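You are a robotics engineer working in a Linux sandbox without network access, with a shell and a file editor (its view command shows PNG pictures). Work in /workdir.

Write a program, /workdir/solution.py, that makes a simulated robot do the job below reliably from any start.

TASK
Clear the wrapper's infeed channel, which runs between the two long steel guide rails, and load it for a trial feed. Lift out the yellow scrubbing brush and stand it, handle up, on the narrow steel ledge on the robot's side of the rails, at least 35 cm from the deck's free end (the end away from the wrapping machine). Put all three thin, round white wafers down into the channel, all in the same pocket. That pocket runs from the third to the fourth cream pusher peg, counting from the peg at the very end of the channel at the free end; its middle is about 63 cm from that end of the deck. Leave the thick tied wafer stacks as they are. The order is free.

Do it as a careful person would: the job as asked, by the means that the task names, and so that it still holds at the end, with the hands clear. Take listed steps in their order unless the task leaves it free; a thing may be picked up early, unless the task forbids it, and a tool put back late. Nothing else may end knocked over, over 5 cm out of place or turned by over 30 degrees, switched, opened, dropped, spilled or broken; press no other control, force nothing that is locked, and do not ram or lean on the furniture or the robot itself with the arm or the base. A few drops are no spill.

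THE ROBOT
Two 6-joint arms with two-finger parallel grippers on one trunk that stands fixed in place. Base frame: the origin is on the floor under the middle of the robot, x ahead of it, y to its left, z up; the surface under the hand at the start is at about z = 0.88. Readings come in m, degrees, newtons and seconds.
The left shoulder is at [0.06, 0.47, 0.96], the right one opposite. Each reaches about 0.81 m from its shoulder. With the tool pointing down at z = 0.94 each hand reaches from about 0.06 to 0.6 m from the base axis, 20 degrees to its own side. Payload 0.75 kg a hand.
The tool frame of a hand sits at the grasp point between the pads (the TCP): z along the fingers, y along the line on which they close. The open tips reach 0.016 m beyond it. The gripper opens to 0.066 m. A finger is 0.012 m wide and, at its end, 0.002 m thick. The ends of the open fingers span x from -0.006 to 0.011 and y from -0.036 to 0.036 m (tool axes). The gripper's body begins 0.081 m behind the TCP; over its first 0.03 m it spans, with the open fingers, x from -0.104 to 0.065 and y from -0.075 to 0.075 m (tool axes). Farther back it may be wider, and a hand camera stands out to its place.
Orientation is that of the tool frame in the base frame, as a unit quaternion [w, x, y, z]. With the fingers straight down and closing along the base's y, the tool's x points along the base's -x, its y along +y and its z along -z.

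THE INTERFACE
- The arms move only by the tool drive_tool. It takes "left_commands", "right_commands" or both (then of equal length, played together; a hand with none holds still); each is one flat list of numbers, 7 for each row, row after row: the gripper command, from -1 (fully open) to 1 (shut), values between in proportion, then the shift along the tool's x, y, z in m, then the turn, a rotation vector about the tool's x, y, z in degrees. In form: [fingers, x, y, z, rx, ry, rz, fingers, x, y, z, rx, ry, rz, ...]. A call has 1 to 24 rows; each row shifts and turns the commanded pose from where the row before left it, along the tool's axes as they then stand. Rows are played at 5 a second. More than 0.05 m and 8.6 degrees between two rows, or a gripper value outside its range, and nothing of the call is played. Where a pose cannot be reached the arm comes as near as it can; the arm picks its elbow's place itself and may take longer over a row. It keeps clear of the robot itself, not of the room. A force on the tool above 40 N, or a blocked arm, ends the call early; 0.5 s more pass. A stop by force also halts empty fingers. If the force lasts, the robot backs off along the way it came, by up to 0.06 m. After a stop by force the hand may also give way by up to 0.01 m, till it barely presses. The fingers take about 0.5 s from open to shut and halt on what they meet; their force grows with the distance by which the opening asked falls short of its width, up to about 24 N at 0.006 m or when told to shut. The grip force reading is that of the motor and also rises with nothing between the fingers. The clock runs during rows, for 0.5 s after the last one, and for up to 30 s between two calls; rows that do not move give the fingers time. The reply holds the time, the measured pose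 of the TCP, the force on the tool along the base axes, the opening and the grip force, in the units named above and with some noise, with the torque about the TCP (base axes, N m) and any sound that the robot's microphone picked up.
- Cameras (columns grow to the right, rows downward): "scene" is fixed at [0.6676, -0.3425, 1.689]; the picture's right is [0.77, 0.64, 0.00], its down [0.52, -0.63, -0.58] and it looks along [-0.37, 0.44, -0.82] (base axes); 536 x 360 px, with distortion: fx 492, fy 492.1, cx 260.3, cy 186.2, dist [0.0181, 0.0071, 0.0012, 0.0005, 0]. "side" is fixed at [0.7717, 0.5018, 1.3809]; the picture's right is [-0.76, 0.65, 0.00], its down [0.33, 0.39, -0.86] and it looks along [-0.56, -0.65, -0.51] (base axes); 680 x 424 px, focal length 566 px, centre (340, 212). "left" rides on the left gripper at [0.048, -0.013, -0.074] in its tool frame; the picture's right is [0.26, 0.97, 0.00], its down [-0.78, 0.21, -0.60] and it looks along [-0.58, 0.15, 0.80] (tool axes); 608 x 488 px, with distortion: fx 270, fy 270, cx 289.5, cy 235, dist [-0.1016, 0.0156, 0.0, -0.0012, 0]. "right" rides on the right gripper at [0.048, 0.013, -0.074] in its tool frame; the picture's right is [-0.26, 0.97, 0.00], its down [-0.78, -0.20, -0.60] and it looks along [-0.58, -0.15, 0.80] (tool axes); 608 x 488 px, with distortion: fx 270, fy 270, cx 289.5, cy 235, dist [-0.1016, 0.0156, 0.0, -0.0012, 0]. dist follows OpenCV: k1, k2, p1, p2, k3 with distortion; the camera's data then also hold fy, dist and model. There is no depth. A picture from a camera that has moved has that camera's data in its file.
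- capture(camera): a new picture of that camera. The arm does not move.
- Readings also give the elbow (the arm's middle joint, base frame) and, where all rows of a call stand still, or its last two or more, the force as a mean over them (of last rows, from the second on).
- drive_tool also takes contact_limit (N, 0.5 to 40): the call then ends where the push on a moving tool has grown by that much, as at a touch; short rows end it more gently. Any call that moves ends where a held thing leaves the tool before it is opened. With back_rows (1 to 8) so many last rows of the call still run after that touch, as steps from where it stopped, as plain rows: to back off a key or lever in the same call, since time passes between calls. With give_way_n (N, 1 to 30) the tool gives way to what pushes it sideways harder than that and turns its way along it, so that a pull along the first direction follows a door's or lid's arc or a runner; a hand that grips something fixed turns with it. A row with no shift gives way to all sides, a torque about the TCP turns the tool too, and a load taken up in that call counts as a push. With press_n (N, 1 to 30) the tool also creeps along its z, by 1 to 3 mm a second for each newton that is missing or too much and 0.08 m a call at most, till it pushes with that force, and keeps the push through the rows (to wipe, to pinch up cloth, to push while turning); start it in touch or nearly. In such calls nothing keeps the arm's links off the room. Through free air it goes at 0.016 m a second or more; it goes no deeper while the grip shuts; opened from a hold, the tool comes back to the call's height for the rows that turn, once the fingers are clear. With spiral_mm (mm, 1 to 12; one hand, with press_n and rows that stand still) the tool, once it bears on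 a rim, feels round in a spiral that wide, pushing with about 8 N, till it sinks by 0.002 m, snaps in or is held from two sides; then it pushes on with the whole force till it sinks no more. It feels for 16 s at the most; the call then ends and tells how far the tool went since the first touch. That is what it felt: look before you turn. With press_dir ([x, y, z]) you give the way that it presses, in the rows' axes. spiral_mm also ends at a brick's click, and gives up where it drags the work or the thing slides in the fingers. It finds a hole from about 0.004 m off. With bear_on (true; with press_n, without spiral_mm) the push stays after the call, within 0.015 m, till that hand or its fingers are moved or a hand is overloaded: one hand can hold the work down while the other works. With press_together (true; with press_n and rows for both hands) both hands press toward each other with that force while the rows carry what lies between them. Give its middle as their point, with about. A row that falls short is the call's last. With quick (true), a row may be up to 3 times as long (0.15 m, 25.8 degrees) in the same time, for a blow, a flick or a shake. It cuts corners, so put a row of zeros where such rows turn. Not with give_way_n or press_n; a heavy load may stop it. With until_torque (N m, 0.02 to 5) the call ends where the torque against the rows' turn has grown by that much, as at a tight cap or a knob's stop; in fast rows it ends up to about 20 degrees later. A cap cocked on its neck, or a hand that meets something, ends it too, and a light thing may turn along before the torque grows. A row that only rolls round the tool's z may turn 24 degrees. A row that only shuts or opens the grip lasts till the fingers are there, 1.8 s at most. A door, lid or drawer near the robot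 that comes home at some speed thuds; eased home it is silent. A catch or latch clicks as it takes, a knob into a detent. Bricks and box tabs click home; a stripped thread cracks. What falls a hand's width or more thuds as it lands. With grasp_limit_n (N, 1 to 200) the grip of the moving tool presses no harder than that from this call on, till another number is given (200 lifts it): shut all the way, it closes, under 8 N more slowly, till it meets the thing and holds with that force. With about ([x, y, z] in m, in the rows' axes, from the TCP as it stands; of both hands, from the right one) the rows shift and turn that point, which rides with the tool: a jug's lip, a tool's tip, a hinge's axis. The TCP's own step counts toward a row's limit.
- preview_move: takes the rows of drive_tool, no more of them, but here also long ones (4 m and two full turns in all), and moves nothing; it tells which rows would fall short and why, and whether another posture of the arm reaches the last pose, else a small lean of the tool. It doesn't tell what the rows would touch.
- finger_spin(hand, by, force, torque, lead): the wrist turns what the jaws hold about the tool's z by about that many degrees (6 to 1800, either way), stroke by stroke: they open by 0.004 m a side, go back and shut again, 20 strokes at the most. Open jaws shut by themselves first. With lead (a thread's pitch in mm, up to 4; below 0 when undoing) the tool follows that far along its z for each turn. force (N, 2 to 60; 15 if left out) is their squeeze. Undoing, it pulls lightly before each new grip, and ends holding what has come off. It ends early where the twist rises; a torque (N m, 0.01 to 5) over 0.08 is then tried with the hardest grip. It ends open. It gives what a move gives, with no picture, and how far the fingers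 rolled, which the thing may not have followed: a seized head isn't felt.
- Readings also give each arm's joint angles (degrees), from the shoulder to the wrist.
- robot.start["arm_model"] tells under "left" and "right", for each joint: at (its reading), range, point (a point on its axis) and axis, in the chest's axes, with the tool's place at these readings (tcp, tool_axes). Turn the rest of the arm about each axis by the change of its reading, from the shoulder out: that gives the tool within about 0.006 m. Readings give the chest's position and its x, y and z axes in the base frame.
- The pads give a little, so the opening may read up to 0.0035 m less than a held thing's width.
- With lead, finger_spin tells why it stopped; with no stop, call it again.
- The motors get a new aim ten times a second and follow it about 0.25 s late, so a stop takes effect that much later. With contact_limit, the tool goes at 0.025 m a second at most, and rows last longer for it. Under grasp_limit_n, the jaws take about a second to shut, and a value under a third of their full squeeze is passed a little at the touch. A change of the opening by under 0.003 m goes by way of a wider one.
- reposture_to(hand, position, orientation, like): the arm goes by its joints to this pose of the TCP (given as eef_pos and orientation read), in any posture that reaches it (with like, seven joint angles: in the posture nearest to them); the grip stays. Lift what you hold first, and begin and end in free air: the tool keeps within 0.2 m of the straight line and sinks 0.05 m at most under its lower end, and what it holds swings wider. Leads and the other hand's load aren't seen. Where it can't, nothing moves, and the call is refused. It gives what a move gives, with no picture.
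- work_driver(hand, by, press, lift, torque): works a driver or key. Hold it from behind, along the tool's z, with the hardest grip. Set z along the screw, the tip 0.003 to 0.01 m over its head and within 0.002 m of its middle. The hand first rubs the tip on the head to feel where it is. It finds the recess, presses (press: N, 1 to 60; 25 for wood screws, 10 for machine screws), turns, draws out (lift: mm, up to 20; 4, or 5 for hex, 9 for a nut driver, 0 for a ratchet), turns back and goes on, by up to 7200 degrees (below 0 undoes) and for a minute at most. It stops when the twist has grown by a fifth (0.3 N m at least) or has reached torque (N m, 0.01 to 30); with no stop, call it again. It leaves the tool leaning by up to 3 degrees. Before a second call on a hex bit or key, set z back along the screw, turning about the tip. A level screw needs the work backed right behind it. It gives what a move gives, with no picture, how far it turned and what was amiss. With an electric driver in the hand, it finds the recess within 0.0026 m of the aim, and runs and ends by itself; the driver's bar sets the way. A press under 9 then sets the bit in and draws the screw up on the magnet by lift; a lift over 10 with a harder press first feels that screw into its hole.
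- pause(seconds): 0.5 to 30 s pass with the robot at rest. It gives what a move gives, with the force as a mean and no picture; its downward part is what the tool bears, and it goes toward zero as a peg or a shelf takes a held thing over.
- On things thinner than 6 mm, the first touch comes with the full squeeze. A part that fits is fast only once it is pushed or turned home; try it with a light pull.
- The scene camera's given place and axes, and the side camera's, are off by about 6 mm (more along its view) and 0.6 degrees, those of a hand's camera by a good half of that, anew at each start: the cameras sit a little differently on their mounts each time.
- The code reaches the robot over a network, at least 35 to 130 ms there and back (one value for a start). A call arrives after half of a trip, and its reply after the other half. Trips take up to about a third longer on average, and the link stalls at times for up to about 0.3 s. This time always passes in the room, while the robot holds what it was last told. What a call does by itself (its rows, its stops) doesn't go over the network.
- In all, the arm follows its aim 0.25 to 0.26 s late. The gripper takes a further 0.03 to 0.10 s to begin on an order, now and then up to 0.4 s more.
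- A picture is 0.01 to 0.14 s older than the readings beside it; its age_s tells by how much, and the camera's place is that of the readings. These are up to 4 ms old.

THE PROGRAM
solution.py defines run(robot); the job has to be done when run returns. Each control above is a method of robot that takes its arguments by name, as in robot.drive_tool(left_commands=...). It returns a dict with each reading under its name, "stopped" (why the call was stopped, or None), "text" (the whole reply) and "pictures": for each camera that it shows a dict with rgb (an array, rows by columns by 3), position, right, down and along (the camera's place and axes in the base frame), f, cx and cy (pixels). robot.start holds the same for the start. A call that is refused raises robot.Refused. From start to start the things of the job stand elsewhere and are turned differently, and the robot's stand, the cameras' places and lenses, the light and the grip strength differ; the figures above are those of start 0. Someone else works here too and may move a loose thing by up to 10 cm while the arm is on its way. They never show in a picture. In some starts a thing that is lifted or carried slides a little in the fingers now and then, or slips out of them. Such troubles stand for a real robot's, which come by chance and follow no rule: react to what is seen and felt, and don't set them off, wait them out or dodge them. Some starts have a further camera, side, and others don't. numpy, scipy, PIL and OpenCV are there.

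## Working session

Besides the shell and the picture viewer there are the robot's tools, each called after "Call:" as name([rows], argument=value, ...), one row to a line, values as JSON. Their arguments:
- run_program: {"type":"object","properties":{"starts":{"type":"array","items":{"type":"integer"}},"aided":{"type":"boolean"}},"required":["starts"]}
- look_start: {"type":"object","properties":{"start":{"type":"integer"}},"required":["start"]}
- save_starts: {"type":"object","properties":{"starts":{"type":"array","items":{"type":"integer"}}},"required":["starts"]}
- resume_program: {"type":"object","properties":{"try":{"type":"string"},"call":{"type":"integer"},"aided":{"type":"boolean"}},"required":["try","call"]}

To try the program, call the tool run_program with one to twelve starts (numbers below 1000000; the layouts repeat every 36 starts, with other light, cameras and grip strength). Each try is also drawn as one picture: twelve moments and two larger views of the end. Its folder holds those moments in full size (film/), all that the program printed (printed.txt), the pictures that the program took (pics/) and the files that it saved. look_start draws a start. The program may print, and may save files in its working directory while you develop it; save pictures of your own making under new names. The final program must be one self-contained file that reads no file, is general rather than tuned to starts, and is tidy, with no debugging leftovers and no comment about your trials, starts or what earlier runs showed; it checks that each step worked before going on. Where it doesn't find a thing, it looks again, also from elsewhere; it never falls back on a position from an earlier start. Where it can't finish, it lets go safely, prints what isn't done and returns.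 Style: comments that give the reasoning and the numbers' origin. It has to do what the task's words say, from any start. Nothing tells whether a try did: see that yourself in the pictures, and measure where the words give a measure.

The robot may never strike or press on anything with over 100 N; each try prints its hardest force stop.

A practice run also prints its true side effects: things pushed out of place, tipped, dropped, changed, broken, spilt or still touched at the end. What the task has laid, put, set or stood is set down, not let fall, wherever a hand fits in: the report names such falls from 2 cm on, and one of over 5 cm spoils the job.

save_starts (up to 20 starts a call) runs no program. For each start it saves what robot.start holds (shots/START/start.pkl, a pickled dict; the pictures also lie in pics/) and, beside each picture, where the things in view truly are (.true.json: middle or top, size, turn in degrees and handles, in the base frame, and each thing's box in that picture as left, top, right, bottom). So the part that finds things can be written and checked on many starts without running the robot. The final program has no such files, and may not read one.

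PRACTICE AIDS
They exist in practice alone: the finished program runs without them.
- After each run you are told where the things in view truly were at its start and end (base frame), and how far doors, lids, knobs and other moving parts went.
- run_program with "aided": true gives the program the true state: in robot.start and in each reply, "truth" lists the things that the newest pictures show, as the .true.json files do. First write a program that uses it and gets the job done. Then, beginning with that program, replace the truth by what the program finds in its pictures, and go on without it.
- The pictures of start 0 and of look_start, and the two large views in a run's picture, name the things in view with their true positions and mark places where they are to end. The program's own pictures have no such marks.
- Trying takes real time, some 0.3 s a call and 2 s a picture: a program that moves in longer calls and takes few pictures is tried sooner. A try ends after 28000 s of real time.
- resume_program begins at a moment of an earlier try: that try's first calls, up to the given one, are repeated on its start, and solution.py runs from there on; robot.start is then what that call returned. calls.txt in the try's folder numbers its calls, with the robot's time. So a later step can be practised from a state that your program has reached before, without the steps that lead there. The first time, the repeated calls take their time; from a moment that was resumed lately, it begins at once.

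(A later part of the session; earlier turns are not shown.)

```bash
cd /workdir; cat src/p5.py src/p6.py
```

```text
# --------------------------------------------------------------------------
# Calibration
# --------------------------------------------------------------------------

def group(sightings, gate):
    """Sort sightings (view, direction) into wafers: lists of sightings that lie within gate."""
    groups, middles = [], []
    for view, direction in sorted(sightings, key=lambda s: (s[0].axes @ s[1])[2]):   # steepest first
        spot = view.on_plane(direction, RIM)
        distances = [np.inf if any(v is view for v, _ in members) else np.linalg.norm(middle - spot)
                     for members, middle in zip(groups, middles)]
        if distances and min(distances) < gate:
            k = int(np.argmin(distances))
            groups[k].append((view, direction))
            middles[k] = middles[k] + (spot - middles[k]) / len(groups[k])
        else:
            groups.append([(view, direction)])
            middles.append(spot)
    return groups, middles


def adjust(arms, views, groups, marks, cx):
    """Fit both arms' calibrations, and cx, so that all the views agree.

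    groups are the sightings of each wafer; marks are points (view, direction, X, z)
    on the machine's long lines. Returns cx and the typical miss that is left, in m.
    """
    groups = [members for members in groups if len(members) > 1]
    seen = [(v, d, RIM) for members in groups for v, d in members] + [(v, d, z) for v, d, _, z in marks]
    wafer = np.array([k for k, members in enumerate(groups) for _ in members], int)
    line_x = np.array([mark[2] for mark in marks])
    which = np.array([views.index(v) for v, _, _ in seen], int)
    directions, heights = np.array([s[1] for s in seen]), np.array([s[2] for s in seen])
    spots = np.array([v.on_plane(d, z) for v, d, z in seen])
    # A quarter of a pixel, more where the view is slanted, and a little for the joints' play.
    noise = np.array([0.0003 + np.linalg.norm(v.eye - p) / v.K[0, 0] * 0.25 / v.steepness(p)
                      for (v, _, _), p in zip(seen, spots)])
    # Points along one line share much of their error, so each counts for less.
    noise[len(wafer):] *= 1.5
    joints = np.array([v.q for v in views])
    owned = [np.array([v.arm is arm for v in views]) for arm in arms]
    size = len(SPREAD)

    def misses(x):
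        eyes, axes = np.zeros((len(views), 3)), np.zeros((len(views), 3, 3))
        for k, arm in enumerate(arms):
            cal = arm.cal_prior + x[k * size:(k + 1) * size] * SPREAD
            eyes[owned[k]], axes[owned[k]] = camera_pose(arm, joints[owned[k]], cal)
        rays = np.einsum("nij,nj->ni", axes[which], directions)
        p = eyes[which] + rays * ((heights - eyes[which, 2]) / rays[:, 2])[:, None]
        places = x[2 * size + 1:].reshape(-1, 2) / 1000
        return np.r_[(p[:len(wafer), :2] - places[wafer]).T.ravel(),
                     p[len(wafer):, 0] - line_x - x[2 * size] / 1000]

    weights = 1 / np.r_[noise[:len(wafer)], noise]
    start = np.concatenate([(arm.cal - arm.cal_prior) / SPREAD for arm in arms] + [[cx * 1000]]
                           + [spots[:len(wafer)][wafer == k, :2].mean(axis=0) * 1000 for k in range(len(groups))])
    # The last term only keeps cx where it was as long as no line has been found.
    fit = least_squares(lambda x: np.r_[misses(x) * weights, x[:2 * size], (x[2 * size] - cx * 1000) / 100],
                        start, loss="soft_l1", max_nfev=25)
    for k, arm in enumerate(arms):
        arm.cal = arm.cal_prior + fit.x[k * size:(k + 1) * size] * SPREAD
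    for view in views:
        view.refresh()
    return fit.x[2 * size] / 1000, float(np.median(np.abs(misses(fit.x))))


# --------------------------------------------------------------------------
# What is where
# --------------------------------------------------------------------------

# Calibration views, for the left arm (y is mirrored for the right): the point looked at
# (X, y), the distance, where the camera should be from that point, and the hand's roll.
# They vary height, slant and roll, since that is what tells the joints' offsets apart.
SURVEY = [((-0.21, 0.42), 0.32, (-0.03, 0.00), 0),
          ((0.00, 0.25), 0.30, (-0.08, 0.03), 0),
          ((-0.21, 0.15), 0.31, (0.00, 0.02), 0),
          ((-0.21, -0.08), 0.32, (-0.04, 0.12), -20),
          ((-0.21, 0.00), 0.25, (0.03, 0.12), -90),
          ((-0.21, 0.05), 0.22, (-0.15, 0.00), -90),
          ((-0.20, 0.10), 0.25, (-0.10, -0.02), 180),
          ((-0.20, 0.05), 0.28, (0.05, 0.10), 160)]


class Watch:
    """Keeps track, with the cameras, of the machine, the wafers and the brush."""

    def __init__(self, robot):
        self.robot = robot
        self.left, self.right = self.arms = [Arm(robot, "left"), Arm(robot, "right")]
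        self.active = None          # the arm that is away from its parking place
        self.cx = self.y0 = None
        self.wafers = []            # centres of the wafers that lie flat on the ledge or the near rail
        self.loaded = 0             # how many are in the pocket
        self.brush = None           # its pose, while it is not in a hand
        self.brush_measured = False     # whether that pose was seen, or is only supposed

    def boxes(self, brush=True):
        if self.y0 is None:
            return UNKNOWN_ROOM
        boxes = machine_boxes(self.cx, self.y0)
        if brush and self.brush is not None:
            p, R = self.brush
            parts = [p + part @ R.T for part in (BRUSH_BACK, BRUSH_ARCH)]
            boxes = np.vstack([boxes, [[part.min(axis=0), part.max(axis=0)] for part in parts]])
        return boxes

    def surface(self, centre):
        """Height of what a wafer lies on, and x of that surface's edge on the robot's side."""
        if centre[0] - self.cx > RAIL_FOOT - 0.015:
            return RAIL_TOP, self.cx + RAIL_FOOT
        return DECK, self.cx + EDGE

    def on_wafer(self, centre, offsets=0.0):
        """A lying wafer's centre, or points offset from it, at the height of its outline."""
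        return at_height(centre + offsets, self.surface(centre)[0] + RIM - DECK)

    def go(self, arm, q, grip=None):
        """Travel with one arm; the other is parked first, so the two never share the room."""
        if self.active is not arm:
            self.park()
        self.active = arm
        arm.travel(q, self.boxes(), grip)

    def park(self):
        if self.active is not None:
            self.active.travel(PARK, self.boxes(), grip=-1)
            self.active = None

    def snap(self, arm):
        return View(self.robot.capture(camera=arm.name)["pictures"][arm.name], arm)

    def look(self, arm, target, distance=0.28, offset=(0.0, 0.0), roll=None, unlike=(), grip=-1):
        """A picture of the target, or None if this arm cannot show it.

        The camera stands as near to offset from above the target as the arm allows,
        and away from where the views in unlike were taken.
        """
        def cost(option):
            q, eye, R = option
            c = np.linalg.norm((eye - target)[:2] - offset) / 0.05 + np.abs(q - arm.q).max() / 60
            if roll is not None:
                c += np.linalg.norm(R[:, 1] - aim(90 + roll * arm.side, 0)) / 0.2
            return c + sum(max(0.0, 0.12 - np.linalg.norm(eye - view.eye)) / 0.015 for view in unlike)

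        target, skin, boxes = np.asarray(target, float), hand_skin(OPENING), self.boxes()
        for q, _, _ in sorted(viewpoints(arm, target, distance, (6, 18, 30, 42)), key=cost):
            if arm.gap(q, skin, boxes) > 0.035:
                self.go(arm, q, grip)
                return self.snap(arm)
        return None

    def look_with_either(self, target, **how):
        """The same with the arm that is at work, or else the nearer one."""
        nearer = self.arms if target[1] > 0 else self.arms[::-1]
        at_work = [self.active] if self.active and target[1] * self.active.side > -0.08 else []
        for arm in at_work + nearer:
            view = self.look(arm, target, **how)
            if view is not None:
                return view
        raise Setback("neither camera can be brought to see there")

    def survey(self):
        """Calibrate both arms, and find the machine, the pocket and the wafers."""
        for arm in self.arms:
            arm.travel(PARK, UNKNOWN_ROOM, grip=-1)
        self.active = None
        rough, views = self.rough_centre_line()
        for arm in self.arms:
            for (X, y), distance, (dx, dy), roll in SURVEY:
                views.append(self.look(arm, [rough + X, y * arm.side, DECK], distance, (dx, dy * arm.side), roll))
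        views = [view for view in views if view is not None]
        for arm in self.arms:
            shifts = [fit_mount(view) for view in views if view.arm is arm]
            arm.cal_prior[CAM_SHIFT] = arm.cal[CAM_SHIFT] = np.median(shifts, axis=0)
        for view in views:
            view.refresh()
        # Wafers alone make the views agree well enough for the lines to be found.
        for gate in (0.05, 0.02):
            self.calibrate(views, rough, gate, None)
        cx = self.calibrate(views, find_centre_line(views, rough), 0.01, 0.012)

        # The pocket is believed only once the supposed free end has been looked at squarely.
        y0, _ = find_pocket(views, cx)
        for attempt in range(5):
            view = self.look(self.right, [cx - 0.21, y0 + FREE_END, DECK], 0.3, (0.0, 0.06), 0,
                             unlike=views[len(views) - attempt:])
            views += [view] if view is not None else []
            cx = self.calibrate(views, cx, 0.006, 0.004)
            supposed, (y0, sure) = y0, find_pocket(views, cx)
            if sure and abs(y0 - supposed) < 0.05:
                break
            view = self.look(self.right, [cx, y0 + PEGS[1], RAIL_TOP], 0.25, unlike=views[-4:])
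            views += [view] if view is not None else []
        else:
            raise Setback("the pegs and the deck's free end were not made out")
        self.cx, self.y0 = cx, y0
        for view in views:
            self.note_wafers(view)

    def rough_centre_line(self):
        """A first idea of cx from the brush, which lies in the channel; and the hand views it took."""
        patch, views = yellow_patch(View(self.robot.capture(camera="scene")["pictures"]["scene"])), []
        # 0.55 m ahead is as far as a hand camera can be brought over the bench.
        for arm, y in ((self.left, 0.15), (self.right, -0.15), (self.right, -0.45), (self.left, 0.45)):
            if patch is None:
                views.append(self.look(arm, [0.55, y, DECK], 0.36, (-0.15, 0.0), 0))
                patch = yellow_patch(views[-1]) if views[-1] is not None else None
        if patch is None:
            raise Setback("the brush and its channel were not found")
        return float(np.median(patch[:, 0])), views

    def calibrate(self, views, cx, wafer_gate, line_gate):
        sightings = [(view, unit(view.directions(at_height(centre, RIM))))
                     for view in views for centre in find_discs(view, cx + np.array([-0.32, -0.08]))]
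        marks = [(view, unit(view.directions(point)), X, DECK)
                 for view in views for X in (EDGE, RAIL_FOOT) if line_gate
                 for point in find_line(view, cx, X, line_gate)]
        groups, _ = group(sightings, wafer_gate)
        if not marks and all(len(members) < 2 for members in groups):
            return cx
        cx, miss = adjust(self.arms, views, groups, marks, cx)
        if line_gate and (len(marks) < 30 or miss > 0.002):
            raise Setback("the pictures of the deck do not agree")
        return cx

    def note_wafers(self, view):
        """Bring the list of wafers up to date; returns those seen in this view."""
        seen = [centre for level, X in ((DECK, [EDGE - 0.005, RAIL_FOOT - 0.03]), (RAIL_TOP, [RAIL_FOOT, -WALL]))
                for centre in find_discs(view, self.cx + np.array(X), level + RIM - DECK)
                if FREE_END < centre[1] - self.y0 < 0.6 and self.surface(centre)[0] == level]
        kept = []
        for centre in self.wafers:
            # A wafer is struck off when it shows a little way off, or when its place is plainly bare.
            face = view.look_up(view.white, self.on_wafer(centre, ring(12) * 0.02))
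            bare = np.mean(face < WHITE - 0.1) > 0.4 and view.steepness(self.on_wafer(centre)) > 0.6
            if not bare and all(np.linalg.norm(centre - other) > 0.05 for other in seen):
                kept.append(centre)
        self.wafers = kept + seen
        return seen

    def forget_wafer(self, near):
        self.wafers = [centre for centre in self.wafers if np.linalg.norm(centre - near) > 0.04]

    def find_wafer(self, arm, near, view=None):
        """Where the wafer supposed to be near this point is now, and the view that shows it."""
        tried = []
        for _ in range(4):
            if view is None:
                view = self.look(arm, self.on_wafer(near), 0.2, unlike=tried, grip=arm.grip)
            if view is None:
                break
            seen = [centre for centre in self.note_wafers(view) if np.linalg.norm(centre - near) < 0.04]
            if seen:
                return seen[0], view
            if not any(np.linalg.norm(centre - near) < 0.04 for centre in self.wafers):
                break
            tried, view = tried + [view], None      # in a lamp's glare: look from elsewhere
        self.forget_wafer(near)
        raise Setback("a wafer is not where it was")

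    def search_ledge(self, wanted, sides=3):
        """Look along the ledge and the near rail, each time from another side, till this many wafers are known."""
        for offset in ((0.0, 0.03), (-0.09, -0.08), (0.06, 0.1))[:sides]:
            for y in sorted((-0.55, -0.33, -0.11, 0.11, 0.33, 0.55), key=lambda y: abs(y + 0.01) + 0.5 * (y > 0)):
                if len(self.wafers) >= wanted:
                    return
                if FREE_END < y - self.y0 < 0.6:
                    self.note_wafers(self.look_with_either([self.cx - 0.19, y, DECK], distance=0.3, offset=offset, roll=0))

    def find_in_pocket(self, count):
        """Centre of the uppermost of count wafers in the pocket, if it lies flat there; else None."""
        tried = []
        for _ in range(3):
            view = self.look_with_either([self.cx, self.y0, DECK], distance=0.24, unlike=tried)
            self.note_wafers(view)
            # Part of its rim is hidden by the near rail or lies against the wafers beneath.
            for centre in find_discs(view, self.cx + np.array([-0.008, 0.008]), RIM + WAFER_T * (count - 1), 0.4):
                if abs(centre[1] - self.y0) < PEG_PITCH / 2 - 0.03 and abs(centre[0] - self.cx) < 0.012:
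                    return centre
            tried.append(view)
        return None

    def find_brush(self):
        """Make sure that the brush is where it was; else find it, and measure it from two sides."""
        places = [] if self.brush is None else [self.brush[0][:2]]
        places += [[self.cx + X, self.y0 + Y] for Y in (0.0, -0.25, 0.25, 0.45, -0.5) for X in (0.0, -0.19)]
        for place in places:
            view = self.look_with_either(at_height(place, RAIL_TOP), distance=0.3, roll=0)
            if self.brush_measured:
                match, count = brush_overlap(view, *self.brush)
                if count > 2000 and match > 0.75 * count:
                    return
            self.brush_measured = False
            patch = yellow_patch(view)
            if patch is None:
                continue
            views = []
            for _ in range(3):
                views.append(self.look_with_either(patch.mean(axis=0), distance=0.26, unlike=views))
                p, R, quality = fit_brush(views)
                if len(views) > 1 and quality > 0.7:
                    break
            else:
                p, R, quality = fit_brush(views, any_pose=True)
            if quality > 0.6:
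                self.brush, self.brush_measured = (p, R), True
                return
        raise Setback("the brush was not found")
```

```bash
cd /workdir; cat src/p7.py src/p9.py
```

```text
# --------------------------------------------------------------------------
# The brush
# --------------------------------------------------------------------------

BRUSH_X = -0.168        # where the brush is stood: its back is 26 mm from the rail
BRUSH_MIN_Y = FREE_END + 0.35 + 0.082       # from here on all of it is over 35 cm from the free end
BRUSH_ROOM = 0.082 + WAFER_R + 0.035        # from its middle to that of a wafer well past its end
BRUSH_CLEAR = 0.028     # over the rail or the deck: the arm may sag, and the handle slide, by 10 mm each
BRUSH_OPENING = 0.048   # 12 mm free on each side of the handle; wider, a leaning finger meets the brush's back
OUTER_LANE = -0.25      # a wafer here rests well on the deck and passes the standing brush


def grip_for(width):
    return 1 - 2 * width / OPENING


def clear_path(arm, poses, skin, boxes, margin):
    """Joint path through the poses if all are within reach, with some to spare, and clear by margin."""
    path = arm.solve_all(poses)
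    if (path is not None and all(Q_LOW[2] + 4 < q[2] < Q_HIGH[2] - 3 and q[4] > 22 for q in path)
            and all(arm.gap(q, skin, boxes) >= margin for q in path)):
        return path
    return None


class BrushWork(Watch):
    """Lifts the brush by its handle and stands it on the ledge."""

    def brush_stands(self):
        if not self.brush_measured:
            return False
        p, R = self.brush
        footprint = (p + BRUSH_BACK @ R.T)[:, :2] - [self.cx, self.y0]
        return (R[2, 2] > 0.98 and abs(p[2] - DECK) < 0.01 and footprint[:, 1].min() > FREE_END + 0.352
                and EDGE + 0.04 < p[0] - self.cx < RAIL_FOOT - 0.03)

    def in_brush_way(self, y):
        """The wafers on the ledge that lie level with the brush's place at y."""
        return [w for w in self.wafers if abs(w[1] - y) < BRUSH_ROOM - 0.015 and self.surface(w)[0] == DECK]

    def brush_spots(self):
        """Places along the ledge, best first: free of wafers, and away from the pocket and the loading."""
        def cost(y):
            busy = np.clip(y, min(self.y0, 0) - 0.03, max(self.y0, 0) + 0.03)
            behind = sum((w[1] - y) * (y - busy) > 0 for w in self.wafers)
            return (len(self.in_brush_way(y)) + 0.3 * behind
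                    + 80 * max(0.0, 0.25 - abs(y - busy)) ** 2 + abs(y - self.y0))
        return sorted(self.y0 + np.arange(BRUSH_MIN_Y + 0.025, 0.46, 0.02), key=cost)

    def make_room(self, wafer, y):
        """Slide a wafer past the end of the brush's place at y, or at least out beside it."""
        outer = self.cx + OUTER_LANE
        toward = np.sign(self.y0 / 2 - y)
        past = [(x, y + toward * (BRUSH_ROOM + more)) for more in (0, 0.04) for x in (outer, wafer[0])]
        return (self.slide_to(wafer, past) or wafer[0] < outer + 0.007
                or self.slide_to(wafer, [(outer, wafer[1] + dy) for dy in (0, 0.04, -0.04, 0.09, -0.09)]))

    def brush_route(self, y):
        """Poses of the brush from where it is to over its place, in two legs: across the rail, then along the ledge."""
        p, R = self.brush
        heading = np.degrees(np.arctan2(R[1, 0], R[0, 0]))
        upright = turn(2, np.copysign(90, heading))
        on_ledge = p[0] - self.cx < RAIL_FOOT - 0.02 and R[2, 2] > 0.95
        high = (p[2] if on_ledge else max(RAIL_TOP, p[2])) + BRUSH_CLEAR
        x = self.cx + BRUSH_X
        across = [(point, R) for point in subdivide([p, at_height(p, high)], 0.012)]
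        swing = rotvec(upright @ R.T)
        shares = np.linspace(0, 1, int(max(abs(x - p[0]) / 0.016, np.linalg.norm(swing) / 5)) + 2)[1:]
        across += [(np.array([p[0] + (x - p[0]) * t, p[1], high]), matrix(swing * t) @ R) for t in shares]
        low = DECK + BRUSH_CLEAR
        along = subdivide([[x, p[1], high], [x, p[1] + (y - p[1]) * 0.15, low], [x, y, low]], 0.018)
        return across, [(point, upright) for point in along]

    def brush_grips(self):
        """Grips (TCP, tool axes) across the handle, the most upright first.

        The tool may lean along the handle and a little across it. The handle is taken as deep
        between the pads as the brush's back allows, so that it stays there if it slides.
        """
        p, R = self.brush
        along = R[:, 0] * np.sign(R[1, 0])
        across = unit(np.cross(along, UP))
        back, arch = (np.array([[part.min(axis=0), part.max(axis=0)]]) for part in (BRUSH_BACK, BRUSH_ARCH))
        tools = []
        for a, b, flip in itertools.product((0, 15, -15, 30, -30, 42, -42, 52, -52), (0, 12, 18, 24, 34), (1, -1)):
            z = unit(along * np.tan(np.radians(a)) + across * np.tan(np.radians(b)) - UP)
            tool = frame(z, flip * np.cross(z, along))
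            # A handle that slides between slanted jaws also rolls; and the camera sees more from the high side.
            tools.append((abs(a) + 2.5 * b - 12 * tool[2, 0], len(tools), tool))
        for _, _, tool in sorted(tools):
            z = tool[:, 2]
            for depth in (0.012, 0.008, 0.004):
                grasp = p + R[:, 2] * BRUSH_HANDLE + z * depth
                hand, body = ((grasp - p + skin @ tool.T) @ R for skin in (hand_skin(BRUSH_OPENING), BODY))
                if box_gap(hand, back) > 0.005 and box_gap(body, arch) > 0.004 or depth == 0.004:
                    yield grasp, tool
                    break

    def plan_brush(self, arm, y):
        """A grip with which this arm can take the brush to y: (TCP, tool axes, joints to look at it from)."""
        p, R = self.brush
        across, along = self.brush_route(y)
        route, boxes = across + along + [(at_height(along[-1][0], DECK), along[-1][1])], self.boxes(brush=False)
        for grasp, tool in self.brush_grips():
            poses = [(grasp - tool[:, 2] * 0.06 + UP * 0.02, tool)]
            poses += [(bp + bR @ R.T @ (grasp - p), bR @ R.T @ tool) for bp, bR in route]
            poses.append((poses[-1][0] - poses[-1][1][:, 2] * 0.045, poses[-1][1]))     # backed off the handle
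            path = clear_path(arm, poses, hand_skin(BRUSH_OPENING), boxes, 0.006)
            if path is not None:
                return grasp, tool, path[0]
        return None

    def choose_brush_move(self, spots):
        """The arm, the first of the spots that will do, and the plan; wafers in the way there are slid aside."""
        arms = self.arms if self.brush[0][1] > 0 else self.arms[::-1]
        for y, arm in itertools.product(spots, arms):
            plan = self.plan_brush(arm, y)
            if plan is not None and all(self.make_room(wafer, y) for wafer in self.in_brush_way(y)):
                return arm, y, plan
        raise Setback("the brush is out of reach")

    def take_brush(self, arm, grasp, tool, hover):
        self.go(arm, hover, grip=-1)
        self.brush_measured = False
        for short, step in ((0.035, 0.015), (0.0, 0.008)):
            # It may have been moved meanwhile, so what shows of it from here has to be where it should.
            match, count = brush_overlap(self.snap(arm), *self.brush)
            if match < 0.4 * count:
                raise Setback("the brush is not where it was")
            arm.line(grasp - tool[:, 2] * short, step=step, grip=grip_for(BRUSH_OPENING))
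            arm.settle(0.003)
        arm.set_grip(1, touching=True)
        if not 0.017 < arm.width < 0.03:
            raise Setback("the jaws did not close on the brush's handle")

    def steer_brush(self, arm, poses, planned, hold):
        """Take the brush through the poses. hold is its pose in the tool's axes, planned what that was at first.

        What it has turned in the fingers is made good, as far as the arm can.
        """
        turned = rotvec(hold[1] @ planned[1].T)
        handle = hold[0] + hold[1][:, 2] * BRUSH_HANDLE
        arm.load = hold[0] + BRUSH_BACK @ hold[1].T
        for share, slid in ((1, handle), (0.7, handle), (0.4, handle), (0, handle),
                            (0, planned[0] + planned[1][:, 2] * BRUSH_HANDLE)):
            tools = [R @ (matrix(turned * share) @ planned[1]).T for _, R in poses]
            stages = [(p + R[:, 2] * BRUSH_HANDLE - tool @ slid, tool) for (p, R), tool in zip(poses, tools)]
            path = clear_path(arm, stages, hand_skin(0.024), self.boxes(brush=False), 0.003)
            if path is not None:
                break
        else:
            raise Setback("the brush cannot be carried on")
        if np.linalg.norm(rotvec(arm.pose(arm.target)[1].T @ tools[0])) > 6:
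            arm.line(*stages[0])
        arm.follow(path[1:])

    def carry_brush(self, spots):
        arm, y, (grasp, tool, hover) = self.choose_brush_move(spots)
        self.take_brush(arm, grasp, tool, hover)
        p, R = self.brush
        hold = planned = (p - grasp) @ tool, tool.T @ R
        across, along = self.brush_route(y)
        place, upright = along[-1]
        # Set down after it has rolled in the fingers, it would tip over; so it is looked at before each leg.
        for leg in (across, along, [(place, upright), (at_height(place, DECK + 0.014), upright)]):
            if leg is not across:
                hold = fit_held_brush(self.snap(arm), hold)
            try:
                self.steer_brush(arm, leg, planned, hold)
            finally:
                self.brush = at_height(arm.pose()[0] + arm.pose()[1] @ hold[0], DECK), upright
            if arm.width < 0.012:
                raise Setback("the brush slipped out")
        arm.touch_down(0.024)
        arm.let_go(grip_for(BRUSH_OPENING))
        # Straight back, or a finger would hook the handle.
        p, R = arm.pose(arm.target)
        arm.line(p - R[:, 2] * 0.045, step=0.008)
        arm.withdraw(self.boxes())
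        self.find_brush()
        if not self.brush_stands():
            raise Setback("the brush does not stand on the ledge")

    def move_brush(self):
        self.find_brush()
        if not self.brush_stands():
            self.search_ledge(3 - self.loaded, sides=1)
            self.carry_brush(self.brush_spots())


# --------------------------------------------------------------------------
# The job
# --------------------------------------------------------------------------

class Job(BrushWork, WaferWork):
    """The steps in their order. Each checks its own result and raises Setback if it is not as meant."""

    def recover(self):
        """Get the working hand up and free; what it still holds is first lowered till it is borne."""
        arm = self.active
        if arm is None:
            return
        if arm.load is not None and arm.width > 0.0012:
            boxes = self.boxes(brush=arm.width < 0.012)
            try:
                arm.lower(boxes)
            except Setback as setback:
                print("Setback:", setback)
        if arm.grip > 0 and arm.width > 0.0012:
            arm.let_go(grip_for(min(arm.width + 0.024, OPENING)))
        elif arm.load is not None:
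            arm.let_go(1)
        arm.withdraw(self.boxes())

    def attempt(self, step, tries):
        """Do a step, taking it up again after a setback; returns whether it went through."""
        for tried in range(tries + 1):
            try:
                if tried:
                    self.recover()
                if tried < tries:
                    step()
                    return True
            except Setback as setback:
                print("Setback:", setback)
        return False

    def pocket_is_clear(self):
        """Whether the brush is known to be out of the channel and off the rails."""
        return self.brush_measured and self.brush[0][0] - self.cx < RAIL_FOOT

    def review(self):
        """Look over the finished work: a wafer that still lies outside is not in the pocket."""
        self.search_ledge(1, sides=1)
        self.loaded = min(self.loaded, 3 - len(self.wafers))
        self.find_brush()

    def left_to_do(self):
        left = [] if self.brush_stands() else ["the brush does not stand on the ledge"]
        return left + ([] if self.loaded == 3 else [f"{3 - self.loaded} of the wafers are not in the pocket"])


def run(robot):
    job = Job(robot)
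    if job.attempt(job.survey, 3):
        for _ in range(3):
            if not job.brush_stands():
                job.attempt(job.move_brush, 4)
            for _ in range(6):
                if job.loaded == 3 or not job.pocket_is_clear() or not job.attempt(job.load_wafer, 4):
                    break
            if job.attempt(job.review, 2) and not job.left_to_do():
                break
    job.attempt(job.park, 3)
    left = job.left_to_do()
    print("Not done: " + "; ".join(left) + "." if left else "Done.")
```

```bash
cd /workdir; cat src/p8.py; cat dev/dbg.py; cat dev/mk.sh dev/brushonly.sh dev/sum.sh dev/off.py
```

```text
# --------------------------------------------------------------------------
# The wafers
# --------------------------------------------------------------------------

PRESS = 0.007           # aiming this far into a wafer presses with 5 to 10 N, as the arm gives about 1 mm a newton
INSET = 0.007           # a wafer ready to be pinched has its centre this far inside the edge
TIP_GAP = 0.007         # the lower fingertip rises this far outside the edge, whose lip it could catch on
PINCH_PITCH = 16        # as level as the finger slide can be brought over the robot's base plate
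WAFER_RIM = np.insert(ring(24) * WAFER_R, 1, 0.0, axis=1)      # a pinched wafer's rim, in tool axes
LAY_AHEAD = 0.04        # a wafer is laid this far past the pocket's middle, to keep the fingers off the peg behind


def wafer_hold(arm, heading, pitch):
    """Tool axes that hold a wafer with one finger over it and one under; the arms mirror each other."""
    return frame(aim(heading * arm.side, pitch), UP * arm.side)


class Sliding(Watch):
    """Slides a lying wafer by pressing on it with the shut fingertips."""

    def route_is_free(self, route):
        """Whether a wafer can slide along the route without coming any closer than it is to what is near."""
        points, level = subdivide(route, 0.01), self.surface(route[0])[0]
        gaps = [np.linalg.norm(points - other, axis=1) - 2 * WAFER_R for other in self.wafers
                if np.linalg.norm(other - route[0]) > 0.04 and self.surface(other)[0] == level]
        for low, high in self.boxes():
            if high[2] > level + 0.005:
                outside = np.maximum(np.maximum(low[:2] - points, points - high[:2]), 0)
                gaps.append(np.linalg.norm(outside, axis=1) - WAFER_R)
        return (all(self.surface(point)[0] == level for point in points)
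                and all(gap.min() >= min(0.006, gap[0] - 0.001) for gap in gaps))

    def slide_pose(self, centre, R, height):
        """TCP with the lowest corner of the shut fingertips this high over the wafer.

        They touch it 6 mm from its centre away from the edge, so that it cannot be tipped over the edge.
        """
        corners = np.array([[x, y, TIP] for x in (-0.006, 0.011) for y in (-0.002, 0.002)]) @ R.T
        lowest = corners[:, 2].min()
        weights = np.exp((lowest - corners[:, 2]) / 0.002)
        level, edge = self.surface(centre)
        shift = [0.006 if centre[0] - edge < 0.06 or level == DECK else -0.006, 0]
        return at_height(centre + shift - weights @ corners[:, :2] / weights.sum(), level + WAFER_T + height - lowest)

    def slide_hover(self, centre, R):
        """TCP above a wafer, drawn aside so that the camera sees all of it past the fingers."""
        return self.on_wafer(centre) - R[:, 2] * 0.045 + UP * 0.037 - R[:, 0] * 0.03

    def plan_slide(self, arm, route):
        """Tool axes for sliding a wafer along the route, and the joints to look at it from."""
        skin, boxes, options = hand_skin(0.0), self.boxes(), []
        for pitch, heading, roll in itertools.product((82, 70, 60, 52), range(-90, 91, 22), (0, 40, -40, 80, -80)):
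            R = frame(aim(heading, pitch), aim(heading + 90, 0)) @ turn(2, roll)
            ends = arm.solve_all([(self.slide_hover(point, R), R) for point in (route[0], route[-1])])
            if ends is not None and min(q[4] for q in ends) > 30:
                # In a stretched arm the joints' friction alone reads as nearly the 40 N that stop a move.
                stretch = max(0.0, 65 - min(q[2] for q in ends))
                cost = 0.4 * np.abs(ends[0] - arm.q).max() + 1.5 * (90 - pitch) + 0.3 * abs(ends[0][3]) + 3 * stretch
                options.append((cost, len(options), R))
        for cost, _, R in sorted(options):
            # The fingertips are checked as if 12 mm higher, since they are meant to touch.
            poses = [(self.slide_hover(route[0], R), R)]
            poses += [(self.slide_pose(point, R, 0.012), R) for point in subdivide(route, 0.03)]
            poses += [(self.slide_hover(route[-1], R), R)]
            path = clear_path(arm, poses, skin, boxes, 0.011)
            if path is not None:
                return cost, R, path[0]
        return None

    def slide_to(self, wafer, goals, arms=None):
        """Slide a wafer to the first goal that it has a free way to; returns its new centre and a view of it."""
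        for goal in np.array(goals):
            lanes = [wafer[0], self.cx + OUTER_LANE, self.cx - 0.2, self.cx - 0.155]
            routes = [[wafer, goal]] + [[wafer, np.array([x, wafer[1]]), np.array([x, goal[1]]), goal] for x in lanes]
            for route in filter(self.route_is_free, routes):
                plans = [(arm, plan) for arm in arms or self.arms if (plan := self.plan_slide(arm, route))]
                if plans:
                    # A change of arms has to be worth its time.
                    arm, (_, R, hover) = min(plans, key=lambda o: o[1][0] + 30 * (o[0] is not self.active))
                    return self.slide(arm, route, R, hover)
        return None

    def come_over(self, arm, wafer, R, hover):
        """Look at a wafer from the hover joints, then bring the fingertips just over it; returns its centre."""
        self.go(arm, hover, grip=1)
        if arm.width > 0.001:
            arm.set_grip(1)
        view = self.snap(arm)
        centre, seen_in = self.find_wafer(arm, wafer, view)
        if np.linalg.norm(centre - wafer) > 0.012:
            raise Setback("a wafer has been moved")
        if seen_in is not view:
            self.go(arm, hover, grip=1)
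        arm.line(self.slide_pose(centre, R, 0.012), R, step=0.015)
        arm.settle()
        return centre

    def slide(self, arm, route, R, hover):
        start = self.come_over(arm, route[0], R, hover)
        # Had it been moved just now, the fingertips might shove it off the deck by its rim.
        # They hide most of it from here, so in case of doubt it is looked at again from above.
        glimpse = fit_disc(self.snap(arm), start, self.on_wafer(start)[2], 0.2)
        if glimpse is None or np.linalg.norm(glimpse - start) > 0.008:
            print("glimpse", glimpse, start)
            arm.line(self.slide_hover(start, R))
            start = self.come_over(arm, route[0], R, hover)
        # A short slide is a correction, meant from wherever the wafer is seen to be.
        short_way = np.linalg.norm(route[-1] - route[0]) < 0.02
        route = [start] + [point + (start - route[0]) * short_way for point in route[1:]]
        origin = arm.pose()[0] - self.slide_pose(start, R, 0.012)
        self.forget_wafer(start)
        self.wafers.append(route[-1])
        pressed = self.slide_pose(start, R, -PRESS) - at_height(start, 0.0)
        arm.line(at_height(start, 0.0) + pressed, step=0.005, touching=True)
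        path = arm.solve_all([(at_height(point, 0.0) + pressed, R) for point in subdivide(route, 0.009)[1:]])
        if path is None:
            raise Setback("a wafer cannot be slid that far")
        arm.follow(path, touching=True)
        # The soft arm trails by some millimetres; the wafer is where the fingertips are, so that is made up.
        for _ in range(2):
            short = at_height(at_height(route[-1], 0.0) + pressed + origin - arm.pose()[0], 0.0)
            if np.linalg.norm(short) > 0.0012:
                arm.line(arm.pose(arm.target)[0] + 0.8 * short, step=0.003, touching=True)
        # Slacken the sideways pull before lifting, or it would flick the wafer on.
        arm.line(at_height(arm.pose()[0], arm.pose(arm.target)[0][2]), touching=True)
        arm.line(arm.pose()[0] + UP * 0.014, step=0.004, touching=True)
        arm.line(self.slide_hover(route[-1], R))
        return self.find_wafer(arm, route[-1], self.snap(arm))


class WaferWork(Sliding):
    """Brings a wafer to the edge, pinches it there and lays it in the pocket."""

    def __init__(self, robot):
        super().__init__(robot)
        self.loader = self.lay_pose = self.lay_width = None

    def lay_poses(self, arm, heading, pitch, held=TIP + INSET + TIP_GAP):
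        """Tool axes, and the TCP over the pocket, down in it, drawn out from under the wafer, and clear.

        held is how far the wafer's centre lies beyond the TCP.
        """
        R = wafer_hold(arm, heading, pitch)
        ahead = aim(heading * arm.side, 0)
        sine, cosine = np.sin(np.radians(pitch)), np.cos(np.radians(pitch))
        # Falling flat about its leading rim, the wafer's centre comes back toward the near wall.
        # It is led by that much, as far as the far wall allows with 3.5 mm to spare.
        room = WALL - 0.0035 - WAFER_R * np.hypot(ahead[1], ahead[0] * cosine)
        lead = np.clip(room, 0, WAFER_R * (1 - cosine) * ahead[0])
        floor = DECK + WAFER_T * self.loaded
        centre = [self.cx + lead, self.y0 - LAY_AHEAD * arm.side, floor + 0.002 + WAFER_R * sine]
        down = centre - R[:, 2] * held
        slope = aim(-90 * arm.side, pitch + 8)
        over = down + slope * (RAIL_TOP + 0.014 - floor) / slope[2]
        out = down + [0, 0.03 * arm.side, 0.003]
        return R, over, down, out, out - aim(heading * arm.side, 68) * 0.06

    def choose_loader(self):
        """The arm, heading, pitch and opening that let a wafer down lowest.

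        The wafer sinks on the lower finger as the jaws open. The more nearly the hand points
        along the channel, the farther that finger can open down between the rails.
        """
        boxes, options = self.boxes(brush=False), []
        for arm, heading, pitch in itertools.product(self.arms, range(-80, -25, 10), range(42, 61, 3)):
            R, *stages = self.lay_poses(arm, heading, pitch)
            path = arm.solve_all([(p, R) for p in stages])
            if path is None or min(q[2] for q in path) < Q_LOW[2] + 5 or min(q[4] for q in path) < 28:
                continue
            for width in np.arange(OPENING, 0.011, -0.009):
                if all(arm.gap(q, hand_skin(width), boxes) > 0.005 for q in path[1:]):
                    lower_tip = stages[1] + R @ [0, -arm.side * width / 2, TIP]
                    # A nearly straight elbow follows badly, so it counts against a posture.
                    strain = max(0.0, 45 - min(q[2] for q in path)) * 0.0005
                    options.append((lower_tip[2] + strain, len(options), arm, heading, pitch, width))
                    break
        if not options:
            raise Setback("the pocket is out of reach")
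        self.loader, *self.lay_pose, self.lay_width = min(options)[2:]

    def pinch_poses(self, centre, inset, heading):
        """Tool axes, how far beyond the TCP the wafer's centre will be, and the TCP at each stage of the pinch."""
        arm = self.loader
        R = wafer_hold(arm, heading, PINCH_PITCH)
        ahead, upward = aim(heading * arm.side, 0), R[:, 1] * arm.side
        # A turned fingertip reaches nearer to the edge with its corner.
        reach = (inset + TIP_GAP + 0.008 * abs(ahead[1])) / ahead[0]
        tip = at_height(centre, self.surface(centre)[0]) - ahead * reach

        def tcp(lower_tip, width):
            return lower_tip - R[:, 2] * TIP + upward * width / 2

        under = tcp(tip - UP * 0.012, OPENING)
        back = under - ahead * 0.035
        raised = tcp(tip + UP * 0.002, OPENING)
        # Shut, the wafer slopes with the fingers and its far rim is still on the deck.
        shut = tcp(tip + UP * ((WAFER_R + reach) * np.sin(np.radians(PINCH_PITCH)) + 0.001), 0.0)
        return R, TIP + reach, back + UP * 0.085, back, under, raised, shut

    def plan_carry(self, start, heading, held):
        """Joint path from the pinch to over the pocket: low along the ledge, crossing the rail only there."""
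        arm, boxes = self.loader, self.boxes()
        lay_heading, lay_pitch = self.lay_pose
        R, over, *_ = self.lay_poses(arm, *self.lay_pose, held)
        end = over + R[:, 2] * held
        first = start + wafer_hold(arm, heading, PINCH_PITCH)[:, 2] * held
        floor = self.surface(first)[0]
        high = end[2] - WAFER_R * np.sin(np.radians(lay_pitch))
        skin = np.vstack([hand_skin(WAFER_T), WAFER_RIM + [0, 0, held]])
        levels = (floor + 0.022, max(floor + 0.022, high), DECK + BRUSH_TOP + 0.02)
        lanes = self.cx + np.array([-0.19, -0.245]) if floor == DECK else [first[0] + 0.015]
        for level, lane, share in itertools.product(levels, lanes, (1.0, 0.6, 0.2)):
            # Each key is x, y and lowest z of the wafer, the tool's heading and its pitch.
            middle = heading + (lay_heading - heading) * share
            keys = [[*first[:2], floor + 0.001, heading, PINCH_PITCH],
                    [first[0] + 0.01, first[1], floor + 0.02, heading, 26],
                    [lane, first[1], level, heading, lay_pitch],
                    [lane, end[1], level, middle, lay_pitch],
                    [lane + 0.02, end[1], max(level, high), middle, lay_pitch],
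                    [end[0], end[1], max(level, high), lay_heading, lay_pitch],
                    [end[0], end[1], high, lay_heading, lay_pitch]]
            scale = np.array([1, 1, 1, 0.003, 0.003])      # 6 degrees count as one step of 18 mm
            steps = subdivide(np.array(keys) * scale, 0.018)[1:] / scale
            # Where the tool swings past the line of the forearm, it has to dip to keep the wrist bent.
            swing = np.sin(np.pi * np.clip((steps[:, 3] - heading) / (lay_heading - heading), 0, 1))
            for dip in (0, 12, 24):
                poses = []
                for (x, y, z, h, pitch), bend in zip(steps, swing):
                    R = wafer_hold(arm, h, pitch + dip * bend)
                    poses.append((np.array([x, y, z - WAFER_R * R[2, 2]]) - R[:, 2] * held, R))
                path = arm.solve_all(poses)
                if (path is not None and min(q[4] for q in path) > 22
                        and all(arm.gap(q, skin, boxes) > 0.008 for q in path[2:])):
                    return path
        return None

    def plan_pinch(self, centre, inset, headings=(0, -12, 12, -24)):
        """The heading in which the loader can pinch a wafer here, and its way to the pocket; or None."""
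        for heading in headings:
            R, held, *stages = self.pinch_poses(centre, inset, heading)
            # The fingers are meant to come close here; the rest of the hand is checked.
            if clear_path(self.loader, [(p, R) for p in stages], BODY, self.boxes(), 0.006):
                path = self.plan_carry(stages[-1], heading, held)
                if path is not None:
                    return heading, path
        return None

    def pinch_places(self, wafer):
        """Places on the edge, nearest first, about which the loader can pinch a wafer squarely."""
        x = self.surface(wafer)[1] + INSET
        # Not far out on the other arm's side, where the loader is at full stretch.
        ys = np.arange(-0.04, 0.27, 0.02) * self.loader.side
        for y in sorted(ys, key=lambda y: abs(y - wafer[1]) + 0.3 * abs(y - self.y0)):
            if all(self.plan_pinch(np.array([x, y + dy]), INSET, [0]) for dy in (-0.012, 0.012)):
                yield np.array([x, y])

    def inset(self, centre, view):
        """How far inside the edge a wafer's centre lies, by the deck's edge beside it where that shows."""
        level, edge = self.surface(centre)
        if level == DECK:
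            points = find_line(view, self.cx, EDGE, 0.006, centre[1] + np.array([-0.09, -0.06, 0.06, 0.09]))
            edge = np.median(points[:, 0]) if len(points) > 1 else edge
        return centre[0] - edge

    def bring_to_edge(self):
        """Slide the handiest wafer to the edge, within the loader's reach; returns its centre and inset."""
        arm = self.loader
        for wafer in sorted(self.wafers, key=lambda w: -w[1] * arm.side * (w[1] * arm.side < 0.25) + 0.3 * w[0]):
            place = next(self.pinch_places(wafer), None)
            if place is not None and np.linalg.norm(wafer - place) < 0.02:
                break
            # A long slide may end some millimetres off, so it stops short of the brink.
            result = self.slide_to(wafer, [goal + [0.004, 0] for goal in itertools.islice(self.pinch_places(wafer), 9)])
            if result is not None:
                wafer = result[0]
                break
        else:
            raise Setback("no wafer has a free way to the edge")
        # The hand will pass close by the brush, which someone may have moved.
        if min(abs(self.brush[0][1] - y) for y in (wafer[1], self.y0)) < 0.4:
            self.find_brush()
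        centre, view = self.find_wafer(arm, wafer)
        for _ in range(5):
            inset = self.inset(centre, view)
            if abs(inset - INSET) < 0.004:
                return centre, inset
            result = self.slide_to(centre, [centre + [INSET - inset, 0]], [arm])
            if result is None:
                break
            centre, view = result
        raise Setback("a wafer could not be brought to the edge")

    def pinch(self, centre, inset):
        """Take the wafer by its overhang; returns how far beyond the TCP it is held, and its way to the pocket."""
        arm = self.loader
        plan = self.plan_pinch(centre, inset)
        if plan is None:
            raise Setback("the wafer cannot be pinched where it lies")
        heading, path = plan
        R, held, above, back, under, raised, shut = self.pinch_poses(centre, inset, heading)
        self.go(arm, arm.solve(above, R), grip=-1)
        arm.line(back)
        arm.settle(0.003)
        arm.line(under, step=0.008)
        arm.settle()
        # Rise to the wafer with open jaws first: caught under the deck's lip, the hand will not follow.
        arm.line(raised, step=0.004, touching=True)
        if arm.pose()[0][2] < raised[2] - 0.006:
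            arm.line(back, step=0.008, touching=True)
            raise Setback("the lower finger met the edge")
        arm.line(shut, step=0.004, grip=1, rest=3, touching=True)
        self.forget_wafer(centre)
        if not 0.0012 < arm.width < 0.008:
            raise Setback("the jaws did not close on the wafer")
        arm.load = WAFER_RIM + [0, 0, held]
        return held, path

    def lay(self, held):
        """From over the pocket, let the wafer down into it."""
        arm = self.loader
        R, over, down, out, clear = self.lay_poses(arm, *self.lay_pose, held)
        arm.line(over + (down - over) * 0.25, step=0.007)
        arm.settle(0.004)
        arm.line(down, step=0.007, touching=True)
        if arm.width < 0.0012:
            raise Setback("the wafer slipped out")
        # The wafer sinks on the lower finger, which then slides out from under it.
        arm.let_go(grip_for(self.lay_width))
        arm.line(out, step=0.003, touching=True)
        arm.line(clear, step=0.012)

    def load_wafer(self):
        """Bring one wafer into the pocket."""
        if not self.wafers:
            self.search_ledge(3 - self.loaded)
        if not self.wafers:
            raise Setback("no further wafer was found")
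        if self.loader is None:
            self.choose_loader()
        arm = self.loader
        held, path = self.pinch(*self.bring_to_edge())
        try:
            arm.follow(path)
            self.lay(held)
        except Setback as setback:
            print("Setback:", setback)
            self.recover()
        self.account_for(arm.parted_at)

    def account_for(self, place):
        """Find out where the wafer that left the hand at this place has come to lie."""
        tried = []
        while place[0] - self.cx < -0.02 and len(self.wafers) + self.loaded < 3 and len(tried) < 3:
            tried.append(self.look_with_either(at_height(place, DECK), distance=0.26, unlike=tried))
            self.note_wafers(tried[-1])
        if len(self.wafers) + self.loaded < 3 and place[0] - self.cx > RAIL_FOOT - 0.02:
            if self.find_in_pocket(self.loaded + 1) is None:
                print("not flat")
            self.loaded += len(self.wafers) + self.loaded < 3


# ======== dev only ========
import functools as _ft, pickle as _pk, time as _tm, traceback as _tb
np.set_printoptions(precision=4, suppress=True, linewidth=200)
_G = dict(depth=0, clock=0.0, n=0, job=None, views=[])
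def _fmt(v):
    if isinstance(v, Arm): return v.name
    if isinstance(v, View): return 'V%d' % getattr(v, 'n', -1)
    if isinstance(v, np.ndarray): return str(v) if v.size <= 6 else '<%s>' % (v.shape,)
    if isinstance(v, (list, tuple)): return '[' + ','.join(map(_fmt, v)) + ']' if len(v) <= 4 else '[%d]' % len(v)
    if isinstance(v, float): return '%.4f' % v
    return str(v)
def _trace(cls, name, enter=True):
    f = getattr(cls, name, None)
    if f is None: return
    @_ft.wraps(f)
    def g(self, *a, **k):
        _G['job'] = self
        if enter: print('%6.1f #%d' % (_G['clock'], _G['n']), ' ' * _G['depth'] + '>' + name, *map(_fmt, a))
        _G['depth'] += 1
        try: r = f(self, *a, **k)
        finally: _G['depth'] -= 1
        if r is not None or not enter: print('%6.1f #%d' % (_G['clock'], _G['n']), ' ' * _G['depth'] + '<' + name, _fmt(r))
        if name == 'survey':
            print('cx y0', self.cx, self.y0, 'wafers', _fmt(self.wafers)); [print(a.name, a.cal.round(3)) for a in self.arms]
            _pk.dump(([a.cal for a in self.arms], self.cx, self.y0, self.wafers), open('state.pkl', 'wb'))
        if name == 'find_brush': print('   brush', self.brush[0], self.brush[1][:, 0], self.brush[1][:, 2])
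        return r
    setattr(cls, name, g)
for _n in 'survey move_brush carry_brush find_brush slide bring_to_edge pinch load_wafer recover search_ledge lay review account_for'.split(): _trace(Job, _n)
for _n in 'find_wafer inset find_in_pocket'.split(): _trace(Job, _n, False)
_fhb = fit_held_brush
def fit_held_brush(view, hold):
    h = _fhb(view, hold); R = view.arm.pose(view.q)[1] @ h[1]
    print('   HELD up', R[:, 2].round(2), 'slide', ((h[0] + h[1][:, 2] * BRUSH_HANDLE - hold[0] - hold[1][:, 2] * BRUSH_HANDLE) * 1000).round(), 'w', view.arm.width); return h
class _Spy:
    def __init__(s, robot): s.r = robot; s.start = robot.start; s.Refused = robot.Refused; s.log = []; s.last = {}
    def truth(s, r):
        for t in r.get('truth') or []:
            if t['name'] in ('single sago wafer', 'scrubbing brush') and 'centre' in t:
                key = (t['name'], tuple(np.round(t['centre'], 3)))
                if key not in s.last: s.last[key] = 1; print('        TRUE', t['name'][-5:], np.array(t['centre']), 'tilt', t.get('tilt'), 'yaw', t.get('yaw'))
    def drive_tool(s, **k):
        r = s.r.drive_tool(**k); _G['n'] += 1; _G['clock'] = r['clock']; s.truth(r)
        s.log.append((_G['n'], k, {a: b for a, b in r.items() if a not in ('pictures',)}))
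        if r['stopped']: print('   STOP #%d' % _G['n'], r['stopped'])
        if 'sound' in r and r['sound']: print('   SOUND #%d' % _G['n'], r['sound'])
        return r
    def capture(s, **k):
        r = s.r.capture(**k); _G['n'] += 1; s.truth(r); _G['truth'] = r.get('truth'); return r
_init = View.__init__
def _vinit(self, picture, arm=None):
    _init(self, picture, arm); self.n = _G['n']
    _G['views'].append(dict(truth=_G.get('truth'), n=self.n, pic=picture, arm=arm and arm.name, width=arm and arm.width, level=arm and arm.white_level))
View.__init__ = _vinit
_run = run
def run(robot):
    spy = _Spy(robot)
    try: _run(spy)
    except Exception: print(_tb.format_exc())
    finally:
        _pk.dump((robot.start, _G['views'], spy.log), open('log.pkl', 'wb')); print('end %.0f s, %d calls' % (_G['clock'], _G['n']) + ' ' * 2100 + '.')
#!/bin/bash
cd /workdir; cat src/p[1-9].py > solution.py; [ "$1" = final ] || cat dev/dbg.py >> solution.py; python3 -c "import ast;ast.parse(open('solution.py').read())"
#!/bin/bash
cd /workdir; dev/mk.sh; python3 - <<'P'
s=open('solution.py').read()
a="""            if not job.brush_stands():
                job.attempt(job.move_brush, 4)
"""
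assert a in s
s=s.replace(a,"""            job.attempt(job.move_brush, 2)
            return
""")
open('solution.py','w').write(s)
P
#!/bin/bash
for d in /workdir/runs/$1_*; do echo "== ${d##*/} $(grep -E '^(Done|Not done)' $d/printed.txt) $(grep -E '^end' $d/printed.txt | cut -c1-24)"; grep -E "Setback|STOP|Error|SOUND|not flat|glimpse" $d/printed.txt | cut -c1-130 | uniq -c | head -${2:-12}; done
import sys,pickle,json,glob,time,numpy as np,cv2,types
np.set_printoptions(precision=4,suppress=True,linewidth=200)
src=''.join(open(f).read() for f in sorted(glob.glob('/workdir/src/p*.py')))
S=types.ModuleType('S'); exec(compile(src,'all','exec'),S.__dict__)
OFFS=json.load(open('/workdir/dev/offs.json'))
def loadlog(n,run='010'):
    st,LOG=pickle.load(open(f'/workdir/runs/{run}_start{n}/log.pkl','rb'))
    robot=types.SimpleNamespace(start=st); arms={a:S.Arm(robot,a) for a in('left','right')}
    V=[]
    for l in LOG:
        if l['arm']: arms[l['arm']].width=l['width']
        V.append(S.View(l['pic'],arms.get(l['arm'])))
    T={}
    for l in LOG:
        for t in l['truth'] or []:
            if 'centre' in t: T[(t['name'],tuple(t['centre']))]=t
    W=np.array([k[1][:2] for k in T if k[0]=='single sago wafer']); B=[T[k] for k in T if k[0]=='scrubbing brush'][0]
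    return robot,arms,V,W,B,OFFS[str(n%36)]
def rect(v,xr,yr,step,z):
    uv=v.pixels(v.directions(S.grid(xr,yr,step,z))).astype(np.float32); return cv2.remap(v.rgb,uv[...,0],uv[...,1],cv2.INTER_LINEAR)
def save(p,rgb): cv2.imwrite(p,np.ascontiguousarray(rgb[:,:,::-1]))
def tile(ims,nc):
    ims=list(ims)
    while len(ims)%nc: ims.append(ims[0]*0)
    return np.vstack([np.hstack(ims[i:i+nc]) for i in range(0,len(ims),nc)])
def calibrated(n):
    robot,arms,V,W,B,(cx,y0)=loadlog(n); cals,c,y=pickle.load(open('/workdir/dev/cals.pkl','rb'))[n]
    for a,cal in zip(arms.values(),cals): a.cal=cal
    for v in V[1:]: v.refresh()
    d=np.array([c-cx,y-y0]); return list(arms.values()),V[1:],W+d,np.r_[B['centre'][:2]+d,B['yaw']],c,y
def lastrun(n=None):
    return sorted(glob.glob('/workdir/runs/*' if n is None else f'/workdir/runs/*_start{n}'))[-1]
def loadrun(d):
    if not d.startswith('/'): d=glob.glob(f'/workdir/runs/{d}_*')[0] if '_' not in d else '/workdir/runs/'+d
    st,views,log=pickle.load(open(d+'/log.pkl','rb')); J=S.Job(types.SimpleNamespace(start=st))
    try:
        cals,J.cx,J.y0,J.wafers=pickle.load(open(d+'/state.pkl','rb'))
        for a,c in zip(J.arms,cals): a.cal=c
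    except FileNotFoundError: pass
    A={a.name:a for a in J.arms}; V={}
    for l in views:
        if l['arm']: A[l['arm']].width=l['width']
        V[l['n']]=S.View(l['pic'],A.get(l['arm'])); V[l['n']].truth=l.get('truth'); V[l['n']].width=l['width']
    return J,V,log
```

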